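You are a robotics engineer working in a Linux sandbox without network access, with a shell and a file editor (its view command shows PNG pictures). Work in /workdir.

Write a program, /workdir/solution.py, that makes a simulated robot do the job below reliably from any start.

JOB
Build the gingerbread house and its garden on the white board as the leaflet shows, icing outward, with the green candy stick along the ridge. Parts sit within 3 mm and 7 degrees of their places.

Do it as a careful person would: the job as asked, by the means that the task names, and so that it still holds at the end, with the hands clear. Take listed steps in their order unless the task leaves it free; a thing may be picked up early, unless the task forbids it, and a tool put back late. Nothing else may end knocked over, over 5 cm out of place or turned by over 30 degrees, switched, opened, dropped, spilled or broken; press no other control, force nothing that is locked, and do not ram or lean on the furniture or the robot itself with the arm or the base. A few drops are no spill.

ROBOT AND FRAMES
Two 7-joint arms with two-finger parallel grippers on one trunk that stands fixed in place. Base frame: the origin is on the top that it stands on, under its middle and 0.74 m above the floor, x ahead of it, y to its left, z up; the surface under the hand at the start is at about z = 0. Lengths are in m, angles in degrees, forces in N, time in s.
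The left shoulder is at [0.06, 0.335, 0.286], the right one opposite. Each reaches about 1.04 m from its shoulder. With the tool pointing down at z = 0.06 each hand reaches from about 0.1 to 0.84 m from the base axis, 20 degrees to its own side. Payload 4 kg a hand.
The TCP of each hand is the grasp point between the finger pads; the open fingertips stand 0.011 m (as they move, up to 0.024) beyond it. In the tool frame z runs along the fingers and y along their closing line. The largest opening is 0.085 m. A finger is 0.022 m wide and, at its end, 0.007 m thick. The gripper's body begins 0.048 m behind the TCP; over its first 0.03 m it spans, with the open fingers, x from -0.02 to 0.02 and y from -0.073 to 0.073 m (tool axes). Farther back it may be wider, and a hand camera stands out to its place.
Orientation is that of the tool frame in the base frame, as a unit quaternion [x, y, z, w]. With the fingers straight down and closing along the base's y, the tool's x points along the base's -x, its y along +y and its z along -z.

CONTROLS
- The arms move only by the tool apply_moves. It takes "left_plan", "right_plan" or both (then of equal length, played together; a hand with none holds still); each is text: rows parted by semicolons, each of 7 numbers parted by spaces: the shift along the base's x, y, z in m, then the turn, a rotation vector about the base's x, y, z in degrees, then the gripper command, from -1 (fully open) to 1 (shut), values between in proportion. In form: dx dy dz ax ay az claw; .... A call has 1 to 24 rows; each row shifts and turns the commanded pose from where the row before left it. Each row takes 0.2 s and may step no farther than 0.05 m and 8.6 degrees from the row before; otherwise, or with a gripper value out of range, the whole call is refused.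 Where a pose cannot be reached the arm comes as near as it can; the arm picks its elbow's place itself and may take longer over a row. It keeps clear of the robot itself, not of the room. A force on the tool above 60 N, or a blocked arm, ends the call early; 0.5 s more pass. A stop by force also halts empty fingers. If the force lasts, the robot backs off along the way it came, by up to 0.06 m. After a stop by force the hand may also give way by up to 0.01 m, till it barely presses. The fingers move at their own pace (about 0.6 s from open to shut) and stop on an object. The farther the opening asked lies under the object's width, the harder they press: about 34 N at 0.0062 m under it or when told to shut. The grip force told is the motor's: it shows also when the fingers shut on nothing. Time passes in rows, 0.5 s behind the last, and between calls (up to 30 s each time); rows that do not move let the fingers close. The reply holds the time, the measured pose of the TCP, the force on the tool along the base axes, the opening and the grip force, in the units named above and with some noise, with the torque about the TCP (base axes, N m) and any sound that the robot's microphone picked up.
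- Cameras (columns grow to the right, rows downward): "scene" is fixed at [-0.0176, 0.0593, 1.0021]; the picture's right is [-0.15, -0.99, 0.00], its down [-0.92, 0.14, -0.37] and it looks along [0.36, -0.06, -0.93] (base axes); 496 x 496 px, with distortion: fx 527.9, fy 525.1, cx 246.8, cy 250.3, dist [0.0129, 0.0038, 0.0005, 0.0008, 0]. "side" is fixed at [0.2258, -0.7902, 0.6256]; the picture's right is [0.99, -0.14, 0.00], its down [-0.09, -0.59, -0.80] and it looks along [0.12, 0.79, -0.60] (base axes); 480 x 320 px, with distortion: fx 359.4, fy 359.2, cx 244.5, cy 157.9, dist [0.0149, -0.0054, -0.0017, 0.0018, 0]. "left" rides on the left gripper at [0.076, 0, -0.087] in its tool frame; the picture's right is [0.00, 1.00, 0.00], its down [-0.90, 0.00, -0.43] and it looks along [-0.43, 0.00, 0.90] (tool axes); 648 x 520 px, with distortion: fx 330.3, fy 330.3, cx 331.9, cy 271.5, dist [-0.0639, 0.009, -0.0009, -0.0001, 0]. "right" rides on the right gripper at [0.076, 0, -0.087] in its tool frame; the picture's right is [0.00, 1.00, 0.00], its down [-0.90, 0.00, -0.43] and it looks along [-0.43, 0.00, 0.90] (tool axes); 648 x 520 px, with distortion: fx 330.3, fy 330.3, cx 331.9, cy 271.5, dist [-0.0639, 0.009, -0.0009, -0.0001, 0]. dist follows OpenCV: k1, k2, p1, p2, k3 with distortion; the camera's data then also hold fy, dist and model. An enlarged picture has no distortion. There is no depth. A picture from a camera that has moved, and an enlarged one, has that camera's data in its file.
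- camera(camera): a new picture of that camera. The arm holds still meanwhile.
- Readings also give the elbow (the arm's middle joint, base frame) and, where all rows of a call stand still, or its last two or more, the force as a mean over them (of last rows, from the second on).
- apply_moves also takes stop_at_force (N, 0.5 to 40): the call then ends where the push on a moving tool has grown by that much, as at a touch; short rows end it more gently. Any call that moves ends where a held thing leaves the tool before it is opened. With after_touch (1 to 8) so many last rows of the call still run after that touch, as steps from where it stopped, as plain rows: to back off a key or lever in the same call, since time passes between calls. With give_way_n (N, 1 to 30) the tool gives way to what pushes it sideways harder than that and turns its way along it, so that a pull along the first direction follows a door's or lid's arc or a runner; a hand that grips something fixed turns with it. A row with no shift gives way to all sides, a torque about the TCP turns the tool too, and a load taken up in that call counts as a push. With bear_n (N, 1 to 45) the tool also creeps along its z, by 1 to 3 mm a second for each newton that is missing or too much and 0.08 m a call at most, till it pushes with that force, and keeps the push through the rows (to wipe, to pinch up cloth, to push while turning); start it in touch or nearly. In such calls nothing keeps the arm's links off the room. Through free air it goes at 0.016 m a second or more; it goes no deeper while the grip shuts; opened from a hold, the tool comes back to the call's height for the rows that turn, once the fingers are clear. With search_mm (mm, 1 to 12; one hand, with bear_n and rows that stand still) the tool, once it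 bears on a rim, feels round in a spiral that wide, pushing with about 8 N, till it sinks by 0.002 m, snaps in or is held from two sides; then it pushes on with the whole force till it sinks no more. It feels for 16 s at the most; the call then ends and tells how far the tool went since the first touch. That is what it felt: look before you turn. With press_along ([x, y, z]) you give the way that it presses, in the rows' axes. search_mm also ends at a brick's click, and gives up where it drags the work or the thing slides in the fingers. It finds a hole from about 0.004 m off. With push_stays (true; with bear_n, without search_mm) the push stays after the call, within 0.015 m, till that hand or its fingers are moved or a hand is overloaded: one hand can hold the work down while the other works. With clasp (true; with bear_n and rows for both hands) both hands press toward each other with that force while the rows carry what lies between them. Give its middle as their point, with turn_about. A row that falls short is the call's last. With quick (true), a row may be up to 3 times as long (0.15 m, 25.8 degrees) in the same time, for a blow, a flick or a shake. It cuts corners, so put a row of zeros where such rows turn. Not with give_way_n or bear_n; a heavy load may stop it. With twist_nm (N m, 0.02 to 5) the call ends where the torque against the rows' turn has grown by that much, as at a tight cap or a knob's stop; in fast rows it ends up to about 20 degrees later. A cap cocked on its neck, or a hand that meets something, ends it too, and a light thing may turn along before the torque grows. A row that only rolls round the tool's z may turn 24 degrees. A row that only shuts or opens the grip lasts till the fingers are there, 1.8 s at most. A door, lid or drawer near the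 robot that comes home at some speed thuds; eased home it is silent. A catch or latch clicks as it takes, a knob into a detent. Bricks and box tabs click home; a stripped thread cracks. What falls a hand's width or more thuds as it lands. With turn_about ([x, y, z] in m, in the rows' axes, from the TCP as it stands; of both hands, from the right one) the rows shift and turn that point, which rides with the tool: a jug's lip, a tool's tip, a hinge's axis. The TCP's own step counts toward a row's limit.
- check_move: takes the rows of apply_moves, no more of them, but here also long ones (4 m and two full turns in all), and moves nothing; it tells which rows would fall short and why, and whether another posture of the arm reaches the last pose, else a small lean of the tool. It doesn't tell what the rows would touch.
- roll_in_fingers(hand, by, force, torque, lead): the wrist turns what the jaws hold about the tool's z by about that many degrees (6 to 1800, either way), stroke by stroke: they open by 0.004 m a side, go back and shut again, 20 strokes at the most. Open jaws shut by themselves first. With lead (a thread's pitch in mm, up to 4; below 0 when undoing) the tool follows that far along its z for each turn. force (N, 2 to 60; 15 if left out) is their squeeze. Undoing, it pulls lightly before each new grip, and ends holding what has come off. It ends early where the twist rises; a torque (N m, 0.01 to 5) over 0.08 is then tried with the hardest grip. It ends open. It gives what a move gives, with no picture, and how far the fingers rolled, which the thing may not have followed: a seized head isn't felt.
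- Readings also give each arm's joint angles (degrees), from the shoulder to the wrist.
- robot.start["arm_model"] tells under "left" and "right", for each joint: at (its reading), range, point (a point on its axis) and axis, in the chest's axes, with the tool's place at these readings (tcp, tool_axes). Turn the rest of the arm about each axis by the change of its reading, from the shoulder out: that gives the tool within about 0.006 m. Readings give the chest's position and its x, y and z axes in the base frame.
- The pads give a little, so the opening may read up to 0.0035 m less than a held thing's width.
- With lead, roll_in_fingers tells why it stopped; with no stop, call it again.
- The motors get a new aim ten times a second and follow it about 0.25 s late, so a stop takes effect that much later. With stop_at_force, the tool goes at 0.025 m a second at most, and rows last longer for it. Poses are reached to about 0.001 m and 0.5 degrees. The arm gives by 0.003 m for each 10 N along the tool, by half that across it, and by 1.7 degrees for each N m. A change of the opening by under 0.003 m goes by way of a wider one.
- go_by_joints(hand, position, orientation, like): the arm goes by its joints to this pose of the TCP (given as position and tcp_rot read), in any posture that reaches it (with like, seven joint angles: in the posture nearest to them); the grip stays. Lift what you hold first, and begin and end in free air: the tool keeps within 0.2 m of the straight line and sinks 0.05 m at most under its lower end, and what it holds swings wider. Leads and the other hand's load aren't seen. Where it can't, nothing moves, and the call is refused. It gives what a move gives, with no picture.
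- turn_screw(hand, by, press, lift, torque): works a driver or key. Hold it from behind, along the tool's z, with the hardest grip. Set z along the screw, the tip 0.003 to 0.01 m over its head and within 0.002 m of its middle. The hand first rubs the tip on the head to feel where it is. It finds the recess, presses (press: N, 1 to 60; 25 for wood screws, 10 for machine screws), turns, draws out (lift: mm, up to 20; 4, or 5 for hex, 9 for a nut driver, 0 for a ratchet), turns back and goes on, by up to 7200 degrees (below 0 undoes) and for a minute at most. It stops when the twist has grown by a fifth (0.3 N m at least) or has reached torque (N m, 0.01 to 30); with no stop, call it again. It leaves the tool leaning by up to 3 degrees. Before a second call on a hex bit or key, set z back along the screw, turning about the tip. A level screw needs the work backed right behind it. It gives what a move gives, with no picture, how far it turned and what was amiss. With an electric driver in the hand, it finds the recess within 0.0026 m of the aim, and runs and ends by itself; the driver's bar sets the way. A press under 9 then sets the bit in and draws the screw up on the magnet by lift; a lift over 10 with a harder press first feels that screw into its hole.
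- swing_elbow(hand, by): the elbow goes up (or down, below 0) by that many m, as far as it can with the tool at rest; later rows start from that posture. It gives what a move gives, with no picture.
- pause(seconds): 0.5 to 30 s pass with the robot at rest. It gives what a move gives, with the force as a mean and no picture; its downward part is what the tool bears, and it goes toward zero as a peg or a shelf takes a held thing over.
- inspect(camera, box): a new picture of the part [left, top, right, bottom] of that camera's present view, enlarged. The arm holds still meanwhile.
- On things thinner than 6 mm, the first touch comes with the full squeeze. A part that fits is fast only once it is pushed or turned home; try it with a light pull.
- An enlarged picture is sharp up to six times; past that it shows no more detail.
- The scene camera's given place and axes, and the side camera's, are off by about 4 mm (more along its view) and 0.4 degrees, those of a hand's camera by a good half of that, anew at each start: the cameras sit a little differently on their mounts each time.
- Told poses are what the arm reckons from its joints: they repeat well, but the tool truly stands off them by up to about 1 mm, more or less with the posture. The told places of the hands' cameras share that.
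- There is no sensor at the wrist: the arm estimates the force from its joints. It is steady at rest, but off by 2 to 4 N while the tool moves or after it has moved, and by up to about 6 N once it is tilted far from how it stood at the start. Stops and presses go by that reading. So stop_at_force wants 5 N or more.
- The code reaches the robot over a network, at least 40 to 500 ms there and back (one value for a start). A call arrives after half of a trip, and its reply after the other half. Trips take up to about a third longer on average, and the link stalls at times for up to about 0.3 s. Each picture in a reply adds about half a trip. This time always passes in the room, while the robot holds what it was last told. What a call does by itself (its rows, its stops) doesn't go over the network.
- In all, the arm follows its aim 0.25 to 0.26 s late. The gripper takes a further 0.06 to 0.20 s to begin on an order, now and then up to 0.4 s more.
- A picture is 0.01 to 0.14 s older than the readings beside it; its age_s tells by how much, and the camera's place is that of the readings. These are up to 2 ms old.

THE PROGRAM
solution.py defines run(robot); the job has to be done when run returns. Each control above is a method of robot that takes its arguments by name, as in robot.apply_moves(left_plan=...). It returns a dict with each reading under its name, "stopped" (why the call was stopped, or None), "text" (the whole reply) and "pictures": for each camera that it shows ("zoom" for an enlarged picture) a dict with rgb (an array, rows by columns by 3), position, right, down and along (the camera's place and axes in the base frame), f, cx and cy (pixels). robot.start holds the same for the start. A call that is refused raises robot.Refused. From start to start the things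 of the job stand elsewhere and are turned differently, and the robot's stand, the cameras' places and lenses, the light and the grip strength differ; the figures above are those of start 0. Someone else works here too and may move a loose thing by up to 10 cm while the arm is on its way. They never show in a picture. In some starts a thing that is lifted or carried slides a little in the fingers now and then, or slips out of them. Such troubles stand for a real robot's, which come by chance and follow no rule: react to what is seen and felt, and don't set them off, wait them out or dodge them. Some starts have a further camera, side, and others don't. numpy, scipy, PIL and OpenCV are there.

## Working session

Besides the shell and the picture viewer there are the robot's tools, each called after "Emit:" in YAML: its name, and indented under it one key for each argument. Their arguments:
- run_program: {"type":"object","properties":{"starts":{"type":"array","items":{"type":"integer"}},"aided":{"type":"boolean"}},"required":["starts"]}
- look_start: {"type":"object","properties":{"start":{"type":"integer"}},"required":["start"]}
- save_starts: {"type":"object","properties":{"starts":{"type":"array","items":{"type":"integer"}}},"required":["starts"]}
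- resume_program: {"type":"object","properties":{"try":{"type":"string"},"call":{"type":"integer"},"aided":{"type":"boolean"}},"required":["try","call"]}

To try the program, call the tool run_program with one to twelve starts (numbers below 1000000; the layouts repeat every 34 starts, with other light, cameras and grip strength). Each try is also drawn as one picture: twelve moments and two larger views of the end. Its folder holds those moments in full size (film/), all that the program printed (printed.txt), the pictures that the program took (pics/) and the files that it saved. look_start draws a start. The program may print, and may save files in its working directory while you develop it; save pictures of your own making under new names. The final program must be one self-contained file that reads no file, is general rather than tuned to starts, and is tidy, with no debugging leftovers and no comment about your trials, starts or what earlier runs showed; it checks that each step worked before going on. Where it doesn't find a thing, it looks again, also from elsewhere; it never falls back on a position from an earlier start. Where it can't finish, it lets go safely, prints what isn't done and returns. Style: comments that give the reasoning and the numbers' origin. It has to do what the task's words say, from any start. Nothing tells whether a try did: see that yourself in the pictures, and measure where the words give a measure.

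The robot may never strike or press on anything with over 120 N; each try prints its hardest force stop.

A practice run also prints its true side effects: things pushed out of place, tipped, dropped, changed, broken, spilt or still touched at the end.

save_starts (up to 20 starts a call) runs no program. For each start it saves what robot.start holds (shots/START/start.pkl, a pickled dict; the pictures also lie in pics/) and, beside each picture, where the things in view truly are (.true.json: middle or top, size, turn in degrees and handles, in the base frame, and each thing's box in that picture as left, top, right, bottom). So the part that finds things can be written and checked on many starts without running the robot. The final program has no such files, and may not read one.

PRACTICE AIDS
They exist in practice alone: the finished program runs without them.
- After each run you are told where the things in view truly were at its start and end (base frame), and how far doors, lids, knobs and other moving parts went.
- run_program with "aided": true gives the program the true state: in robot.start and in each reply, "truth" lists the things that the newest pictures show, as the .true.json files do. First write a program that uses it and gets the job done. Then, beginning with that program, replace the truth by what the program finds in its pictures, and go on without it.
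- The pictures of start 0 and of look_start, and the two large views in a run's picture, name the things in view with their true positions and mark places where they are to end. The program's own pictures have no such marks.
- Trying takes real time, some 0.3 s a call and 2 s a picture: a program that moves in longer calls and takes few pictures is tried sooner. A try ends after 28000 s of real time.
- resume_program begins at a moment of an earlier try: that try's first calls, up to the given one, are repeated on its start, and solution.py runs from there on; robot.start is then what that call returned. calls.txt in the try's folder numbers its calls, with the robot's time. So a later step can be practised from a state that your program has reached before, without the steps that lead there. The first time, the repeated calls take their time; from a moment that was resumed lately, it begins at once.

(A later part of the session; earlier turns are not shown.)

```bash
cd /workdir; cat src/j_survey.py; cat hooks.py
```

```text
# ---------------------------------------------------------------- finding the things

def standing(thing, spread):
    """A thing on the table, for fit: it may be off by spread mm. The arm errs by 0.5 mm and 0.1 degrees."""
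    return thing, thing.local, (spread, spread, 0.6, 0.1, 0.1, spread / 4)


def adrift(part, distance, angle):
    """A part that may be off in any direction."""
    return part, part.local @ shift(*part.shape.middle), (distance,) * 3 + (angle,) * 3


def slotted(part):
    """A part in a slot or hole: 0.5 mm of play lets it shift and lean a little."""
    if part.kind in LYING:
        along = 0.2 if abs(part.T[2, 2]) > 0.7 else 2.0  # nothing holds the stick lengthwise on the ridge
        return part, part.local, (0.4, 0.4, along, 2.0, 2.0, 8.0 * (part.kind == "cane"))
    return part, part.local, (0.4, 0.4, 0.5 if part.kind == "roof" else 0.1, 1.0, 0.1, 0.5)


def gripped(part, distance, angle):
    """A part between the pads: it can slide along them and turn about their closing line. Held by its
    narrow or round sides, it can also rock."""
    closing, rocking = np.abs(part.local[1, :3]), 3.0 if part.base.held_width > 20 else 0.15
    return (part, pose(part.local[:3, :3], (0, 0, 15)),
            np.r_[0.15 + distance * (1 - closing), rocking + angle * closing])


def outline_points(thing):
    """A dozen points on a thing, to tell how much of it is in sight."""
    corners = thing.shape.corners
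    return apply(thing.T, corners[np.linspace(0, len(corners) - 1, 12).astype(int)])


OBLIQUE = (-45, -30, -15, 45, 60, 75)  # tilts of the hand that give a view from 30 to 60 degrees off the vertical


class Survey(Hands):

    def search(self, view):
        pole = [(vec(-15 - 0.14 * z, 0, z), 70 if z < 120 else 25) for z in range(40, 700, 15)]
        return Search(view, pole + [s for arm in self.room.arms if arm is not view.arm for s in arm.spheres()])

    def spot(self, search, thing, last=None):
        """Puts the thing where it fits the picture best, and tells how well; 1 is enough to be sure of it.

        If its last pose is given, it is looked for within the 10 cm by which someone may have moved it.
        """
        leaflet, found = thing.kind == "leaflet", [(0.0, thing.T)]

        def allowed(places):
            yaw = np.radians(places[:, 2])
            normals = np.c_[0.866 * np.sin(yaw), -0.866 * np.cos(yaw), np.full(len(yaw), 0.5)]
            seen = (unit(search.view.T[:3, 3] - places * (1, 1, 0)) * normals).sum(1) > (0.45 if leaflet else -1)
            if last is None:
                return seen
            return seen & (np.linalg.norm(places[:, :2] - last[:2, 3], axis=1) < 140) & (np.cos(yaw - np.radians(yaw_of(last))) > 0.3)

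        for score, place in search.best(probes_for(thing, self.room.on(thing)), 30 if leaflet else 20, 5, allowed):
            thing.put(flat(*place, REST_HEIGHT[thing.kind]))
            support = self.fit([search.view], [standing(thing, 20)], (5, 5, 3, 2, 1)).support()[0]
            found.append((score + 0.5 * support if leaflet else (score + 2 * support) / 2.3, thing.T))
        merit, T = max(found, key=lambda item: item[0])
        thing.put(T)
        return merit

    def overviews(self, distance):
        """Pictures of the table, for as long as more are wanted: the scene camera's, then the hands' from above."""
        for arm in sorted(self.room.arms, key=lambda arm: arm.T[2, 3]):
            if arm.T[2, 3] < 220 and self.reaches(arm, [arm.T, shift(z=70) @ arm.T]):
                self.slide(arm, shift(z=70) @ arm.T)
            self.park(arm)
        yield self.look("scene")
        for x, y in ((420, 0), (300, 350), (300, -350), (120, 150), (120, -150)):
            try:
                yield self.visit(self.room.arms, vec((x, y, 0)), distance, without=self.room.known())
            except NoWay as trouble:
                print(trouble)

    def find_furniture(self):
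        room, away = self.room, flat(5000, 0, 0)
        for kind in ("board", "large rack", "small rack", "leaflet"):
            room.things[kind] = thing = Thing(kind, away)
            room.parts += [Thing(part, T, thing, rack_seat(kind, part, T)) for part, T in RACK_PLACES.get(kind, [])]
        best = {thing: (0.0, away) for thing in room.things.values()}
        for view in self.overviews(560):
            search = self.search(view)
            for thing in sorted(best, key=lambda thing: best[thing][0] < 1):
                if best[thing][0] < 1:
                    best[thing] = max(best[thing], (self.spot(search, thing), thing.T), key=lambda item: item[0])
                    thing.put(best[thing][1])
                    print("found", thing.kind, round(best[thing][0], 2), thing.T[:2, 3].round(), round(yaw_of(thing.T)))
                if best[thing][0] >= 1:
                    search.cover([thing] + room.on(thing))
            if min(merit for merit, _ in best.values()) >= 1:
                return
        for thing, (merit, _) in best.items():
            if merit < 0.6:
                raise Failed(f"the {thing.kind} can't be found")

    def examine(self, arms, base):
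        """Measures the board or a rack from close above. From afar, it looks much the same from both ends."""
        for _ in range(3):
            view, tries = self.visit(arms, base.T[None, :3, 3], 300, without=self.room.parts), []
            for T in spun(base.T, 2):
                base.put(T)
                tries.append((self.fit([view], [standing(base, 10)], (8, 5, 3) + FINE).support()[0], base.T))
            print("examine", base.kind, [round(m, 2) for m, _ in tries])
            support, T = max(tries, key=lambda item: item[0])
            base.put(T)
            if support > 0.65:
                return view
            self.spot(self.search(view), base)
        raise Failed(f"the {base.kind} can't be made out")

    def survey(self):
        room = self.room
        rise = {arm: max(380 - arm.T[2, 3], 0) for arm in room.arms}
        plans = [self.plan(arm, [shift(z=z) @ arm.T for z in np.linspace(0, rise[arm], 6)]) for arm in room.arms]
        self.call("apply_moves", **plans[0], **plans[1])
        self.find_furniture()
        room.unknown = []

        # Each hand looks at the board and at the nearer rack, which also tells how its camera sits.
        board, racks = room.things["board"], [room.things["large rack"], room.things["small rack"]]
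        if sum(np.linalg.norm(a.chain.shoulder - r.T[:3, 3]) - np.linalg.norm(a.chain.shoulder - o.T[:3, 3])
               for a, r, o in zip(room.arms, racks, racks[::-1])) > 0:
            racks.reverse()
        for arm, rack in zip(room.arms, racks):
            views = [self.examine([arm], base) for base in (board, rack)]
            # A hand's camera sits about 2 mm and 0.25 degrees off its told place.
            fit = self.fit(views, [standing(board, 5), standing(rack, 5)], (5, 3) + FINE, views, (2, 2, 2, 0.3, 0.3, 0.3))
            arm.mount_error = small(fit.x[-6:])
            print("calibrated", arm.name, fit.x[-6:].round(2), np.round([fit.of[board][0], fit.of[rack][0]], 2))
        # What the hands have measured shows the scene camera's error, which is twice that.
        loose = [standing(base, 1) for base in [board] + racks] + [standing(room.things["leaflet"], 15)]
        told = self.scene.T
        fit = self.fit([self.scene], loose, (8, 5, 3, 2, 1), [self.scene], (5, 5, 8, 0.5, 0.5, 0.5))
        self.scene_error = self.scene.T @ inv(told)
        print("scene", fit.x[-6:].round(1), [round(fit.of[t][0], 2) for t in room.things.values()], fit.x[[0, 1, 6, 7, 12, 13, 18, 19]].round(1))
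        lollipop = Thing("lollipop", np.eye(4))
        lollipop.lose()
        room.parts.append(lollipop)
        self.find_lollipop(lollipop, next(self.overviews(0)))

    def look_over(self):
        """Clears the scene camera's view, and finds again whatever of the board, racks and leaflet was moved."""
        search, strays = self.search(next(self.overviews(0))), []
        for thing in self.room.things.values():
            old = thing.T
            staying = self.fit([search.view], [standing(thing, 4)], COARSE[1:-1]).support()[0]
            self.spot(search, thing, old)
            support = self.fit([search.view], [standing(thing, 1)], COARSE[2:-1]).support()[0]
            print("over", thing.kind, round(staying, 2), round(support, 2), np.round(apart(old, thing.T)))
            if support > staying - 0.03 and not near(old, thing.T, *((25, 8) if thing.kind == "leaflet" else (9, 3))):
                strays.append(thing)
            else:
                thing.put(old)
        for thing in strays:
            if thing.kind != "leaflet":
                view = self.visit(self.room.arms, thing.T[None, :3, 3], 300, without=self.room.parts)
                self.refit([view], standing(thing, 8), 0.6, COARSE)

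    def locate(self, base, view):
        """Measures the board or a rack anew in a hand's view; the arms' errors differ by 3 mm between postures."""
        if self.refit([view], standing(base, 3), 0.7, COARSE) < 0.7:
            raise Failed(f"the {base.kind} isn't where it was")

    def align(self, view, base):
        """Corrects the view's pose by the board or rack in it, so that it can be used together with others."""
        before = base.local
        self.refit([view], (base, before, (2.5, 2.5, 2, 0.3, 0.3, 0.6)), 0.6, COARSE)
        correction, base.local = before @ inv(base.local), before
        view.T, view.tool = correction @ view.T, correction @ view.tool
        return view

    def find_lollipop(self, part, view):
        """Finds the yellow head, on the table or on a rack, and then the white stick that leaves it."""
        search = self.search(view)
        for pixel, area in search.blobs("yellow")[:3]:
            base = next((t for t in self.room.things.values() if t.kind != "leaflet" and
                         (np.abs(apply(inv(t.T), view.on_level(pixel, t.T[2, 3] + 13))[:2]) < t.shape.corners.max(0)[:2]).all()), None)
            head = view.on_level(pixel, 13 + (base.T[2, 3] if base else 0))
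            if not 0.1 < area / (np.pi * (13 * view.f / apply(inv(view.T), head)[2]) ** 2) < 1.6:
                continue
            if view.f / apply(inv(view.T), head)[2] < 1:
                return self.find_lollipop(part, self.closer(view, head, 110))
            poses = [shift(*head) @ turn(z=yaw) @ turn(y=-tilt) @ shift(z=-67)
                     for tilt in (81, 180) for yaw in range(0, 360, 3)]
            stick = grid([0], [0], range(2, 50, 3))
            along = np.array([apply(T, stick) for T in poses])
            sideways = unit(np.cross(along[:, -1] - along[:, 0], along[:, 0] - view.T[:3, 3]))[:, None]
            light = [np.log(view.colours(view.project(along + d * sideways))[..., 2] + 8) for d in (0, -6, 6)]
            ridge = (light[0] - np.maximum(light[1], light[2])).clip(-0.1, 0.3).mean(1)
            part.put(poses[ridge.argmax()])
            fit = self.fit([view], [(part, shift(*head), (3, 3, 1, 2, 2, 3))], (3, 1.5, 0.8, 0.5))
            print("lollipop", head.round(), ridge.max().round(2), part.T[:3, 2].round(2), fit.x.round(1), np.round(fit.of[part], 2))
            if fit.of[part][0] > 0.5:
                part.lost = False
                return True
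        return False

    def find(self, part):
        view = self.scene
        if part.kind == "lollipop":
            if self.find_lollipop(part, view):
                return
            for x, y in ((150, 400), (150, -400), (400, 300), (400, -300), (400, 0)):
                if self.find_lollipop(part, self.visit(self.room.arms, vec((x, y, 0)), 400)):
                    return
        self.fit([self.closer(view, part.T[:3, 3] * (1, 1, 0), 250)], [standing(self.room.things["board"], 0.01)], (1,))
        raise Failed("it can't be found")


# ---- development hooks
RESUME, LIMIT, MAXFAIL, AFTER = None, 1500, 7, None
import pickle as _pk, os as _os, time as _time, sys as _sys, types as _types
np.set_printoptions(precision=2, suppress=True, linewidth=200)
_os.makedirs("fits", exist_ok=True); _os.makedirs("state", exist_ok=True)
_fit, _call, _install, _print, _N, _clock = Hands.fit, Hands.call, Job.install, print, [0, 0, 0], [0.0]
class _Abort(BaseException): pass
def print(*a):
    with open("out.txt", "a") as f: _print("%4d %5.0f f%d" % (_N[1], _clock[0], _N[0]), *[str(x).replace("np.float64", "") for x in a], file=f)
    if str(a[0]).startswith(("!!", "not done", "the house", "stopped")): _print("%d" % _N[1], *a)
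    if str(a[0]).startswith("!!"):
        _N[2] += 1
        if _N[2] > MAXFAIL: raise _Abort
_m = _types.ModuleType("sol"); _sys.modules["sol"] = _m
for _c in (Room, Arm, Thing, Shape, View, Chain, Seat):
    _c.__module__ = "sol"; setattr(_m, _c.__name__, _c)
_named = {**{("shape", k): v for k, v in SHAPES.items()}, **{("seat", s.name): s for g in STEPS for s in g}}
_ids = {id(v): k for k, v in _named.items()}
def _dump(obj, path):
    p = _pk.Pickler(open(path, "wb")); p.persistent_id = lambda o: _ids.get(id(o)); p.dump(obj)
def _load(path):
    p = _pk.Unpickler(open(path, "rb")); p.persistent_load = _named.get; return p.load()
View.__getstate__ = lambda v: {**v.__dict__, "rgb": v.rgb.astype(np.uint8)}
View.__setstate__ = lambda v, d: v.__dict__.update(d, rgb=d["rgb"].astype(np.float32))
def _overlay(fit, k, scale=1.5):
    e = fit.edges[k]; im = cv2.resize(e.view.rgb[:, :, ::-1].astype(np.uint8), None, fx=scale, fy=scale, interpolation=cv2.INTER_CUBIC)
    for p, ww, d in zip(e.pixels, fit.matches[k][1], e.distinct):
        c = ((0, 255, 0) if ww > 0.12 else (0, 0, 255)) if d else ((255, 255, 0) if ww > 0.12 else (255, 0, 255))
        cv2.circle(im, tuple(np.round(((p + .5) * scale - .5) * 16).astype(int)), int(8 * scale), c, -1, cv2.LINE_AA, 4)
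    return cv2.copyMakeBorder(im, 0, max(780 - im.shape[0], 0), 0, 0, 0)[:780]
def _fit2(self, views, loose, widths, *a, **k):
    keep = views[0].arm is not None or views[0].f > 700
    if keep:
        _N[0] += 1
        _dump((self.room, views, loose, widths, a, k), "fits/%03d.pkl" % _N[0])
    fit = _fit(self, views, loose, widths, *a, **k)
    if keep:
        cv2.imwrite("fits/%03d.jpg" % _N[0], np.hstack([_overlay(fit, j) for j in range(len(views))]))
    return fit
def _call2(self, control, **a):
    robot = self.robot
    class Spy:
        def __getattr__(_, name):
            def f(**k):
                _N[1] += 1
                r = getattr(robot, name)(**k); _clock[0] = r.get("clock", _clock[0])
                with open("log.txt", "a") as o: o.write("%d %s %s\n -> %s\n" % (_N[1], name, str(k)[:300], r.get("text")))
                if name == "go_by_joints" or "sound" in r.get("text", ""): print("   *", name, [l for l in r["text"].splitlines() if "sound" in l])
                return r
            return f
    if _clock[0] > LIMIT: raise _Abort
    self.robot = Spy()
    try: return _call(self, control, **a)
    finally: self.robot = robot
def _save(self):
    _dump((self.room, self.scene, self.scene_error, _N[:2]), "state/%03d.pkl" % _N[1])
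def _install2(self, *a):
    _save(self); return _install(self, *a)
_look_over = Survey.look_over
def _look_over2(self):
    _save(self); return _look_over(self)
Hands.fit, Hands.call, Job.install, Survey.look_over = _fit2, _call2, _install2, _look_over2
_run = run
def run(robot):
    t0 = _time.time()
    if RESUME:
        def init(self, robot):
            self.robot = robot; self.room, self.scene, self.scene_error, _N[:2] = _load(RESUME)
        Job.__init__, Job.survey = init, AFTER or (lambda self: None)
    try:
        _run(robot)
    except _Abort:
        _print("ABORT")
    except Exception:
        import traceback
        print(traceback.format_exc()); _print("CRASH", traceback.format_exc()[-300:])
    print("real", round(_time.time() - t0), "cpu", round(_time.process_time()))
```

```bash
cd /workdir; cat src/a_math.py src/b_shapes.py src/g_kit.py
```

```text
import itertools

import cv2
import numpy as np
from scipy.ndimage import gaussian_filter1d
from scipy.sparse.csgraph import dijkstra
from scipy.spatial.transform import Rotation

HANDS = ("left", "right")


class Failed(Exception):
    """A step did not work; the text says why."""


class NoWay(Failed):
    """The planning found no way to do a step; nothing was moved."""


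# ---------------------------------------------------------------- poses (4 x 4, mm and degrees)

def vec(*values):
    return np.array(values, float)


def unit(v):
    return v / np.maximum(np.linalg.norm(v, axis=-1, keepdims=True), 1e-12)


def pose(rotation, position):
    T = np.eye(4)
    T[:3, :3], T[:3, 3] = rotation, position
    return T


def shift(x=0.0, y=0.0, z=0.0):
    return pose(np.eye(3), (x, y, z))


def turn(x=0.0, y=0.0, z=0.0):
    """The turn by this rotation vector."""
    return pose(cv2.Rodrigues(np.radians(vec(x, y, z)))[0], (0, 0, 0))


def flat(x, y, yaw, z=0.0):
    return shift(x, y, z) @ turn(z=yaw)


def small(six):
    return shift(*six[:3]) @ turn(*six[3:])


def inv(T):
    return pose(T[:3, :3].T, -T[:3, :3].T @ T[:3, 3])


def apply(T, points):
    return points @ T[:3, :3].T + T[:3, 3]


def step(a, b):
    """Shift and rotation vector from pose a to pose b, in the axes that both are given in."""
    return np.r_[b[:3, 3] - a[:3, 3], Rotation.from_matrix(b[:3, :3] @ a[:3, :3].T).as_rotvec(degrees=True)]


def moved(T, six):
    """The pose T after such a step."""
    return pose(turn(*six[3:])[:3, :3] @ T[:3, :3], T[:3, 3] + six[:3])


def apart(a, b):
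    """Distance and angle between two poses."""
    d = step(a, b)
    return np.linalg.norm(d[:3]), np.linalg.norm(d[3:])


def near(a, b, distance, angle):
    return bool(np.all(np.less(apart(a, b), (distance, angle))))


def yaw_of(T):
    return np.degrees(np.arctan2(T[1, 0], T[0, 0]))


def turns_about(axis, angles):
    """One rotation matrix for each angle (radians) about the same unit axis."""
    K = np.cross(np.eye(3), axis)
    return np.eye(3) + np.sin(angles)[:, None, None] * K + (1 - np.cos(angles))[:, None, None] * (K @ K)


DOWN = turn(y=180)  # fingers straight down, closing along y, the camera on the side of -x
# ---------------------------------------------------------------- the kit
# All sizes were measured in close pictures of the parts. A plate's frame has x along it, z up from the
# line that it rests on, and its iced face looking along -y.

COLOURS = {"table": [(88, 112, 86)], "board": [(195, 190, 180)], "wood": [(170, 128, 72)], "ginger": [(130, 76, 38)],
           "white": [(195, 195, 190)], "yellow": [(205, 160, 25)], "paper": [(190, 178, 155)],
           "dark": [(40, 40, 40)], "pad": [(100, 98, 98)],
           "red candy": [(175, 135, 130), (135, 40, 35), (195, 180, 170)], "green candy": [(195, 195, 190), (45, 110, 55)],
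           "room": [(60, 50, 45), (190, 190, 190), (70, 80, 120)]}
MATERIALS = list(COLOURS)
PLATE = 3.3  # half of a plate's thickness


class Shape:
    """Flat faces for drawing, with their edges for fitting, and boxes for keeping clear of it."""

    def __init__(self):
        self.faces, self.boxes, self.marks = [], [], []

    def prism(self, loops, half, material, T=np.eye(4)):
        """An outline in x and z (anticlockwise; holes after it, clockwise), this thick along y."""
        near, far = ([apply(T, np.insert(np.array(loop, float), 1, y, 1)) for loop in loops] for y in (-half, half))
        self.faces += [(near, material), ([loop[::-1] for loop in far], material)]
        for a, b in zip(near, far):
            self.faces += [([np.array([a[k], a[k - 1], b[k - 1], b[k]])], material) for k in range(len(a))]
        return self

    def block(self, low, high, material, T=np.eye(4)):
        loop = [(low[0], low[2]), (high[0], low[2]), (high[0], high[2]), (low[0], high[2])]
        return self.prism([loop], (high[1] - low[1]) / 2, material, T @ shift(y=(high[1] + low[1]) / 2))

    def tube(self, path, radii, material, T=np.eye(4), sides=14):
        """A round body along a path in x and z."""
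        path = np.insert(np.array(path, float), 1, 0, 1)
        across = np.cross(vec(0, 1, 0), unit(np.gradient(path, axis=0)))
        angles = np.linspace(0, 2 * np.pi, sides, endpoint=False)[:, None]
        rings = [apply(T, p + r * (np.cos(angles) * u + np.sin(angles) * vec(0, 1, 0)))
                 for p, u, r in zip(path, across, np.broadcast_to(radii, len(path)))]
        self.faces += [([rings[0][::-1]], material), ([rings[-1]], material)]
        for a, b in zip(rings, rings[1:]):
            self.faces += [([np.array([a[k - 1], a[k], b[k], b[k - 1]])], material) for k in range(sides)]
        return self

    def box(self, low, high, T=np.eye(4)):
        self.boxes.append((T @ shift(*np.add(low, high) / 2), np.subtract(high, low) / 2))
        return self

    def slabs(self, *spans):
        """Boxes of a plate's thickness, each given as half width, bottom and top."""
        for half, bottom, top in spans:
            self.box((-half, -PLATE, bottom), (half, PLATE, top))
        return self

    def finish(self):
        self.normals = np.array([unit(np.cross(f[0], np.roll(f[0], -1, 0)).sum(0)) for f, _ in self.faces])
        self.offsets = np.array([n @ f[0][0] for n, (f, _) in zip(self.normals, self.faces)])
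        self.materials = np.array([MATERIALS.index(m) for _, m in self.faces])
        found = {}
        for i, (loops, _) in enumerate(self.faces):
            for loop in loops:
                for a, b in zip(loop, np.roll(loop, -1, 0)):
                    found.setdefault(frozenset((tuple(a.round(3)), tuple(b.round(3)))), []).append((a, b, i))
        pairs = [e for e in found.values() if len(e) == 2]
        self.edges = np.array([e[0][:2] for e in pairs])
        self.edge_faces = np.array([(e[0][2], e[1][2]) for e in pairs])
        self.sharp = (self.normals[self.edge_faces[:, 0]] * self.normals[self.edge_faces[:, 1]]).sum(1) < 0.6
        self.corners = np.unique(self.edges.reshape(-1, 3), axis=0)
        self.middle = (self.corners.min(0) + self.corners.max(0)) / 2
        self.radius = np.linalg.norm(self.corners - self.middle, axis=1).max()
        return self


def mirrored(half):
    """The whole outline from its right half, given from the bottom up."""
    left = [(-x, z) for x, z in half[::-1] if x > 0]
    return list(half) + left


def arc(x, z, radius, start, end, count):
    angles = np.radians(np.linspace(start, end, count))
    return list(zip(x + radius * np.cos(angles), z + radius * np.sin(angles)))


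def rounded(x, z, radius, middle=0.0):
    """A rectangle of these half sizes with round corners."""
    return mirrored(arc(x - radius, middle - z + radius, radius, -90, 0, 4)
                    + arc(x - radius, middle + z - radius, radius, 0, 90, 4))


def tab(half):
    return [(half - 1.5, -10), (half, -8), (half, 0)]


APEX = 105.5  # the gables' peak over the board; their slopes fall at 45 degrees
SLOPE = shift(z=APEX) @ turn(y=45)  # x down the right-hand slope, z out of it


def gable(doorway):
    lug = apply(SLOPE, vec((61, 0, 0), (61, 0, 7.5), (59.5, 0, 10), (48.5, 0, 10), (47, 0, 7.5), (47, 0, 0)))
    half = [(35, 0), (36.2, 2.5), (36.2, 29.5), (43.8, 29.5), (43.8, 2.5), (45, 0), (56, 0), (56, APEX - 56)]
    half = doorway + half + [(x, z) for x, _, z in lug] + [(0, APEX)]
    shape = Shape().prism([mirrored(half)], PLATE, "ginger").slabs((56, 0, APEX - 56))
    shape.box((0, -PLATE, -66), (66, PLATE, 0), SLOPE)
    for side in (np.eye(4), turn(z=180)):
        shape.box((60, -PLATE, -30), (79, PLATE, 0), side @ SLOPE).box((47, -PLATE, 0), (61, PLATE, 10), side @ SLOPE)
    return shape.finish()


def kit():
    boughs = [(31, 0), (31, 4), (19, 24.2), (24.7, 24.2), (14, 45), (18.7, 45)]
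    wall = tab(25) + [(60, 0), (60, 59), (50, 59), (48.8, 56.5), (48.8, 29.5), (41.2, 29.5), (41.2, 56.5), (40, 59)]
    fence = tab(18) + [(28, 0), (28, 26), (21, 34), (14, 26), (7, 34), (0, 26)]
    tabbed = tab(15) + boughs + [(9.6, 62), (5, 62), (3.8, 59.5), (3.8, 31)]
    pointed = [(3.8, 31), (3.8, 2.5), (5, 0)] + boughs + [(0, 80)]
    lug_holes = [[(x - 4.2, 29), (x - 4.2, 44.4), (x + 4.2, 44.4), (x + 4.2, 29)] for x in (-45, 45)]
    hook = [(11 - x, z) for x, z in arc(0, 65.5, 11, 0, 185, 9)] + [(21.7, 62), (21.5, 60)]
    ball = np.radians(np.linspace(11, 172, 11))
    return {
        "wall": Shape().prism([mirrored(wall)], PLATE, "ginger").slabs((60, 0, 59), (25, -10, 0)).finish(),
        "door gable": gable(arc(0, 28, 13, 84, 0, 6) + [(13, 0)]),
        "window gable": gable([]),
        "roof": Shape().prism([rounded(68, 45, 3, 45)] + lug_holes, PLATE, "ginger").slabs((68, 0, 90)).finish(),
        "door": Shape().prism([mirrored(tab(11) + [(16, 0)] + arc(0, 30, 16, 0, 82, 6))], PLATE, "ginger")
                       .slabs((16, 0, 38), (11, -10, 46)).finish(),
        "fence": Shape().prism([mirrored(fence)], PLATE, "ginger").slabs((28, 0, 34), (18, -10, 0)).finish(),
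        "tabbed tree": Shape().prism([mirrored(tabbed)], PLATE, "ginger")
                              .slabs((15, -10, 0), (31, 0, 14), (25, 14, 34), (19, 34, 53), (14, 53, 62)).finish(),
        "pointed tree": Shape().prism([mirrored(pointed)], PLATE, "ginger")
                               .slabs((31, 0, 14), (25, 14, 34), (19, 34, 53), (14, 53, 66), (7, 66, 80)).finish(),
        # The round parts stand on their origin. A cane's hook points along x.
        "cane": Shape().tube([(0, 0), (0, 63.5)] + hook, [4, 4] + [4.2] * 10 + [3.2], "red candy")
                       .box((-4, -4, 0), (4, 4, 70)).box((-4, -4, 59), (26.2, 4, 81)).finish(),
        "stick": Shape().tube([(0, 0), (0, 130)], 5.5, "green candy").box((-5.5, -5.5, 0), (5.5, 5.5, 130)).finish(),
        "lollipop": Shape().tube([(0, 0), (0, 54.3)], 2.5, "white")
                           .tube([(0, z) for z in 67 - 13 * np.cos(ball)], 13 * np.sin(ball), "yellow")
                           .box((-2.5, -2.5, 0), (2.5, 2.5, 55)).box((-12, -12, 55), (12, 12, 79)).finish(),
    }


# The openings in the board and the racks. Slots: middle, yaw and half length. Holes: middle and radius.
SLOTS = {"board": [(-65, 25, 90, 25.6), (15, 25, 90, 25.6), (86, 35, 0, 15.6), (-25, -30, 0, 11.6),
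                   (-79, -82, 0, 18.6), (29, -82, 0, 18.6)],
         "large rack": [(0, 46 * k - 115, 0, half) for k, half in enumerate((25.6, 25.6, 56.6, 56.6, 68.6, 68.6))],
         "small rack": [(-30, 46 * k - 115, 0, half) for k, half in enumerate((11.6, 18.6, 18.6, 15.6, 31.6))]}
HOLES = {"board": [(-55, -58, 4.4), (5, -58, 4.4), (95, -60, 3)], "large rack": [],
         "small rack": [(45, -110, 3), (45, -50, 4.4), (45, 10, 4.4), (45, 70, 6)]}
REST_HEIGHT = {"board": 20, "large rack": 22, "small rack": 22, "leaflet": 0}


def slab(kind, half_x, half_y, radius, material):
    """The board or a rack; its origin is the middle of its top."""
    height = REST_HEIGHT[kind]
    shape = Shape().prism([rounded(half_x, half_y, radius)], height / 2, material, shift(z=-height / 2) @ turn(x=-90))
    # The openings look dark from the foot of their 1.2 mm chamfer on.
    shape.marks = [apply(flat(x, y, yaw, -1.2), vec((-1, -1, 0), (1, -1, 0), (1, 1, 0), (-1, 1, 0)) * (half, 3.8, 0))
                   for x, y, yaw, half in SLOTS[kind]]
    shape.marks += [np.insert(np.array(arc(x, y, r, 0, 330, 12)), 2, -1.2, 1) for x, y, r in HOLES[kind]]
    return shape.box((-half_x, -half_y, -height), (half_x, half_y, 0)).finish()


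SHAPES = kit()
SHAPES["board"] = slab("board", 130, 100, 5, "board")
SHAPES["large rack"] = slab("large rack", 80, 135, 4, "wood")
SHAPES["small rack"] = slab("small rack", 75, 135, 4, "wood")
# The leaflet is A3 and leans back by 30 degrees on a stand; its origin is the middle of its lower edge.
SHAPES["leaflet"] = (Shape().block((-210, 0, 0), (210, 4, 297), "paper", turn(x=-30))
                     .box((-210, 0, 0), (210, 6, 297), turn(x=-30)).box((-210, 140, 0), (210, 200, 240))
                     .box((-210, 70, 0), (210, 140, 120)).finish())

# Where the kit's parts stand in the racks: in a row 46 mm apart, on their shoulders or 11 mm deep.
RACK_PLACES = {
    "large rack": [("wall", shift(0, -115)), ("wall", shift(0, -69)),
                   ("door gable", shift(0, -23, -11)), ("window gable", shift(0, 23, -11)),
                   ("roof", shift(0, 69, -11)), ("roof", shift(0, 115, -11))],
    "small rack": [("door", shift(-30, -115)), ("fence", shift(-30, -69)), ("fence", shift(-30, -23)),
                   ("tabbed tree", shift(-30, 23)), ("pointed tree", shift(-30, 69, -11)),
                   ("cane", flat(45, -50, 90, -18) @ turn(y=2.5)), ("cane", flat(45, 10, 90, -18) @ turn(y=2.5)),
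                   ("stick", shift(45, 70, -18))],
}


def finger_tip(width):
    """How far the fingertips stand beyond the TCP: each finger swings on a link 57.1 mm long."""
    return np.sqrt(57.1 ** 2 - (width / 2 - 5) ** 2) - 32.5


def finger_links(width):
    """The inner and the outer link of the finger on the +y side: a frame with z along it, length and half width."""
    inner, tip = width / 2, finger_tip(width)
    elbow = (np.interp(width, (0, 25, 85), (55, 58, 61)), np.interp(width, (0, 25, 85), (-60, -66, -85)))
    for a, b, half in (((inner + 8.2, tip - 43), (13.2, -75), 19), ((inner + 25, tip - 49), elbow, 7.5)):
        y, z = np.subtract(b, a)
        yield shift(0, *a) @ turn(x=np.degrees(np.arctan2(-y, z))), np.hypot(y, z), half


def finger_pads(width):
    shape, tip = Shape(), finger_tip(width)
    outline = mirrored([(11, tip - 37.5)] + arc(6, tip - 5, 5, 0, 90, 4))
    for side in (1, -1):
        shape.prism([outline], 0.5, "dark", shift(y=side * (width / 2 + 0.5)))
        shape.prism([outline], 2.8, "pad", shift(y=side * (width / 2 + 3.81)))
    return shape.finish()


def finger_bodies(width):
    """What else of the gripper its own camera sees; drawn a little large, since it only hides things."""
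    shape, inner, tip = Shape(), width / 2, finger_tip(width)
    for side in (np.eye(4), turn(z=180)):
        shape.block((-8, inner + 6.5, tip - 45), (8, inner + 14, tip - 6), "dark", side)
        shape.block((-8, inner + 6.5, tip - 56), (8, inner + 31, tip - 38), "dark", side)
        for frame, length, half in finger_links(width):
            shape.block((-half, -7, -6), (half, 7, length + 6), "dark", side @ frame)
    return shape.block((-14, -25, -70), (14, 25, -45), "dark").finish()
# ---------------------------------------------------------------- where the parts go, and how they can be held

class Seat:
    """A place for a part on a base (None: the table): its poses there (more than one if it is symmetric),
    for how many mm it is guided on its way in, that way, and how far over its place it is let go."""

    def __init__(self, name, kind, poses, depth, way=(0, 0, -1), drop=0.0, base="board"):
        self.name, self.kind, self.poses, self.depth = name, kind, poses, depth
        self.way, self.drop, self.base = vec(*way), drop, base


def spun(T, count):
    return [T @ turn(z=360 * k / count) for k in range(count)]


HOUSE = shift(-25, 25)  # the middle of the house on the board
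HOLE_DEPTH = 15
HOVER = 22  # a part is lined up this far before the point where its seat begins to guide it


def roof_seat(name, yaw):
    # The lugs are centred 54 mm down the slope, and the holes 36.7 mm over the roof's lower edge.
    slope = HOUSE @ turn(z=yaw) @ SLOPE
    lying = pose(vec((0, 0, -1), (1, 0, 0), (0, -1, 0)), (54 + 36.7, 0, PLATE))
    return Seat(name, "roof", [slope @ lying], 10, -slope[:3, 2])


# The stick lies in the groove between the roofs' upper edges, where there is no room for the fingers.
RIDGE = [HOUSE @ flat(0, 0, yaw, 111.5) @ turn(y=-90) @ shift(z=-65) for yaw in (90, -90)]

# The leaflet's steps in their order, in the board's frame; the front of the house looks along -y.
STEPS = [
    [Seat("left wall", "wall", [flat(-65, 25, -90)], 10), Seat("right wall", "wall", [flat(15, 25, 90)], 10)],
    [Seat("window gable", "window gable", [flat(-25, 70, 180)], 59),
     Seat("door gable", "door gable", [flat(-25, -20, 0)], 59)],
    [Seat("door", "door", [flat(-25, -30, 0)], 10)],
    [Seat("tabbed tree half", "tabbed tree", spun(shift(86, 35), 2), 10)],
    [Seat("pointed tree half", "pointed tree", spun(flat(86, 35, 90), 2), 62)],
    [roof_seat("left roof", 180), roof_seat("right roof", 0)],
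    [Seat("candy stick", "stick", RIDGE, 2, drop=4.5)],
    [Seat("left fence", "fence", spun(shift(-79, -82), 2), 10),
     Seat("right fence", "fence", spun(shift(29, -82), 2), 10)],
    [Seat("left cane", "cane", [flat(-55, -58, 180, -HOLE_DEPTH)], HOLE_DEPTH),
     Seat("right cane", "cane", [flat(5, -58, 0, -HOLE_DEPTH)], HOLE_DEPTH),
     Seat("lollipop", "lollipop", spun(shift(95, -60, -HOLE_DEPTH), 12), HOLE_DEPTH)],
]

ROUND = ("stick", "lollipop")  # their turn about their own axis means nothing
# How the candy lies on a level surface; the lollipop rests on its head and the end of its stick.
LYING = {"stick": [shift(65, 0, 5.5) @ turn(y=-90)], "lollipop": [shift(40, 0, 2.5) @ turn(y=-81)],
         "cane": [shift(50, 0, 4) @ turn(y=-90) @ turn(z=roll) for roll in (90, -90)]}


def rack_seat(rack, kind, T):
    return Seat(f"its place in the {rack}", kind, [T], 18 if kind in LYING else 11, base=rack)


def openings_for(kind):
    """The slots and holes in which a part of this kind can stand."""
    corners, seats = SHAPES[kind].corners, []
    bottom = corners[:, 2].min()
    foot = np.abs(corners[corners[:, 2] < bottom + 5, 0]).max()
    for base in SLOTS:
        if kind in LYING:
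            depth = HOLE_DEPTH if base == "board" else 18
            seats += [Seat(f"a hole of the {base}", kind, spun(shift(x, y, -depth), 8), depth, base=base)
                      for x, y, radius in HOLES[base] if 0 < radius - foot < 1]
        else:
            seats += [Seat(f"a slot of the {base}", kind, spun(flat(x, y, yaw, 0 if bottom < -5 else -11), 2), 11, base=base)
                      for x, y, yaw, half in SLOTS[base] if half > foot]
    return seats


class Grasp:
    """The tool's pose in a part's frame, the part's width there, and how much less it is liked than the best."""

    def __init__(self, T, width, cost):
        self.T, self.width, self.cost = T, width, cost

    def opening(self, picking):
        return min(self.width + (11 if picking else 6), 85)


def grasps(middle, closing, angle, width, cost, beyond=10):
    """Fingers closing along the part's x or y, leaning by angle from its z, with their tips this far
    beyond middle. The camera can be on either side."""
    lean = turn(y=angle) if closing == "y" else turn(x=angle) @ turn(z=90)
    T = shift(*middle) @ lean @ DOWN @ shift(z=beyond - finger_tip(width))
    return [Grasp(T @ turn(z=yaw), width, cost) for yaw in (0, 180)]


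def fan(middle, closing, angles, width, cost=0.0, beyond=10):
    """Upright is best: the arm reaches that most easily, and the pads then square the part's weight."""
    return [g for a in angles for g in grasps(middle, closing, a, width, cost + abs(a) / 50, beyond)]


def kit_grasps():
    leans, thick = (0, 15, -15, 30, -30, 45, -45, 60, -60), 2 * PLATE
    gables = fan((0, 0, 85), "y", leans, thick)
    for side in (1, -1):
        gables += fan((15 * side, 0, 72), "y", (30 * side, 45 * side, 60 * side), thick, 0.2)
    # The second roof can only be held where it overhangs a gable, with the lower finger clear of the first roof.
    roofs = fan((0, 0, 76), "y", leans, thick)
    for x, z, angle in ((67, 30, 25), (67, 32, 30), (64, 45, 35), (61, 45, 40), (58, 50, 50), (58, 50, 60), (56, 55, 75)):
        for side in (1, -1):
            roofs += grasps((side * x, 0, z), "y", side * angle, thick, 0.4 + angle / 50 + (x - 58) / 8, 0)
    # No finger fits between the door and its gable, so the door goes in held by its two side edges.
    doors = fan((0, 0, 33), "y", leans, thick) + fan((0, 0, 22), "x", (0, -15, -30, -45), 32, 0.5, 4)
    for angle, z in itertools.product((12, 20, 30, 45), (14, 20)):
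        # The pads' nearest corners end 2.2 mm before the gable.
        doors += grasps((0, 4.5 - 11 * np.cos(np.radians(angle)), z), "x", angle, 32, abs(angle - 20) / 50 + z / 100, 0)
    # The fingers must not reach the roofs beside the stick: their lowest corner is 5 mm under its axis.
    sticks = []
    for angle in (35, 45, 55, 70, 90):
        c, s = np.cos(np.radians(angle)), np.sin(np.radians(angle))
        sticks += grasps((0, 0, 78), "y", angle, 11, abs(angle - 50) / 40, (5 - 11 * c) / s)
    # The pads square a lollipop's stick, while its head can pivot between them. They stay 1 mm from the head,
    # and 1.5 mm over the table that it lies on.
    lollipops = []
    for angle, twist in itertools.product((30, 45, 60, 75, 90, 105, 120, 135), (0, 35, -35)):
        lollipops += [Grasp(shift(z=67) @ turn(x=twist) @ g.T, 26, 1.5 + abs(twist) / 70)
                      for g in grasps((0, 0, 0), "y", angle, 26, 0, 5)]
    for angle, z, beyond in ((45, 31, 1), (52, 35, 2), (60, 38, 3), (68, 40, 4.5), (80, 41, 6), (120, 35, 6), (150, 20, 6)):
        lollipops += grasps((0, 0, z), "y", angle, 5, abs(angle - 60) / 30, beyond)
    # The roof leaves no room for a finger behind a cane, so it goes in held across its hook.
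    canes = fan((10, 0, 70), "y", leans, 8)
    for beyond, cost in ((15, 0.3), (8, 0.6)):
        canes += fan((11, 0, 64), "x", (15, -15, 30, -30, 45, -45), 30.4, cost, beyond)
    for side in (1, -1):
        canes += grasps((11, -6 * side, 64), "x", 4 * side, 30.4, 1.0, 10)
        # These leave 1.2 mm between the fingers and a table that the cane lies on.
        canes += [g for angle, beyond in ((45, -4.8), (60, -1.7), (90, 2.8))
                  for g in grasps((11, 0, 63), "x", angle * side, 30.4, 1.8, beyond)]
    return {
        # Off its middle, a wall leaves room for the knuckles beside the peak of the gable behind it.
        "wall": [g for x in (0, 26, -26) for g in fan((x, 0, 49), "y", leans, thick, abs(x) / 80)],
        "door gable": gables, "window gable": gables, "roof": roofs, "door": doors,
        "stick": sticks, "lollipop": lollipops,
        # Off its middle, a fence leaves room for the fingers' links beside the roof.
        "fence": ([g for x, z in ((0, 22), (14, 26), (-14, 26)) for g in fan((x, 0, z), "y", leans, thick, abs(x) / 40)]
                  + fan((0, 0, 22), "x", (0, 20, -20, 35, -35), 56, 1.0, 8)),
        "tabbed tree": fan((0, 0, 48), "y", leans, thick),
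        # The fingers come down onto the other half, which is 62 mm high.
        "pointed tree": (fan((0, 0, 64), "y", (0,), thick, 0, 0) + fan((0, 0, 65.5), "y", (15, -15), thick, 0.2, 0)
                         + fan((0, 0, 67.5), "y", (30, -30), thick, 0.4, 0)),
        "cane": canes,
    }


GRASPS = kit_grasps()
```

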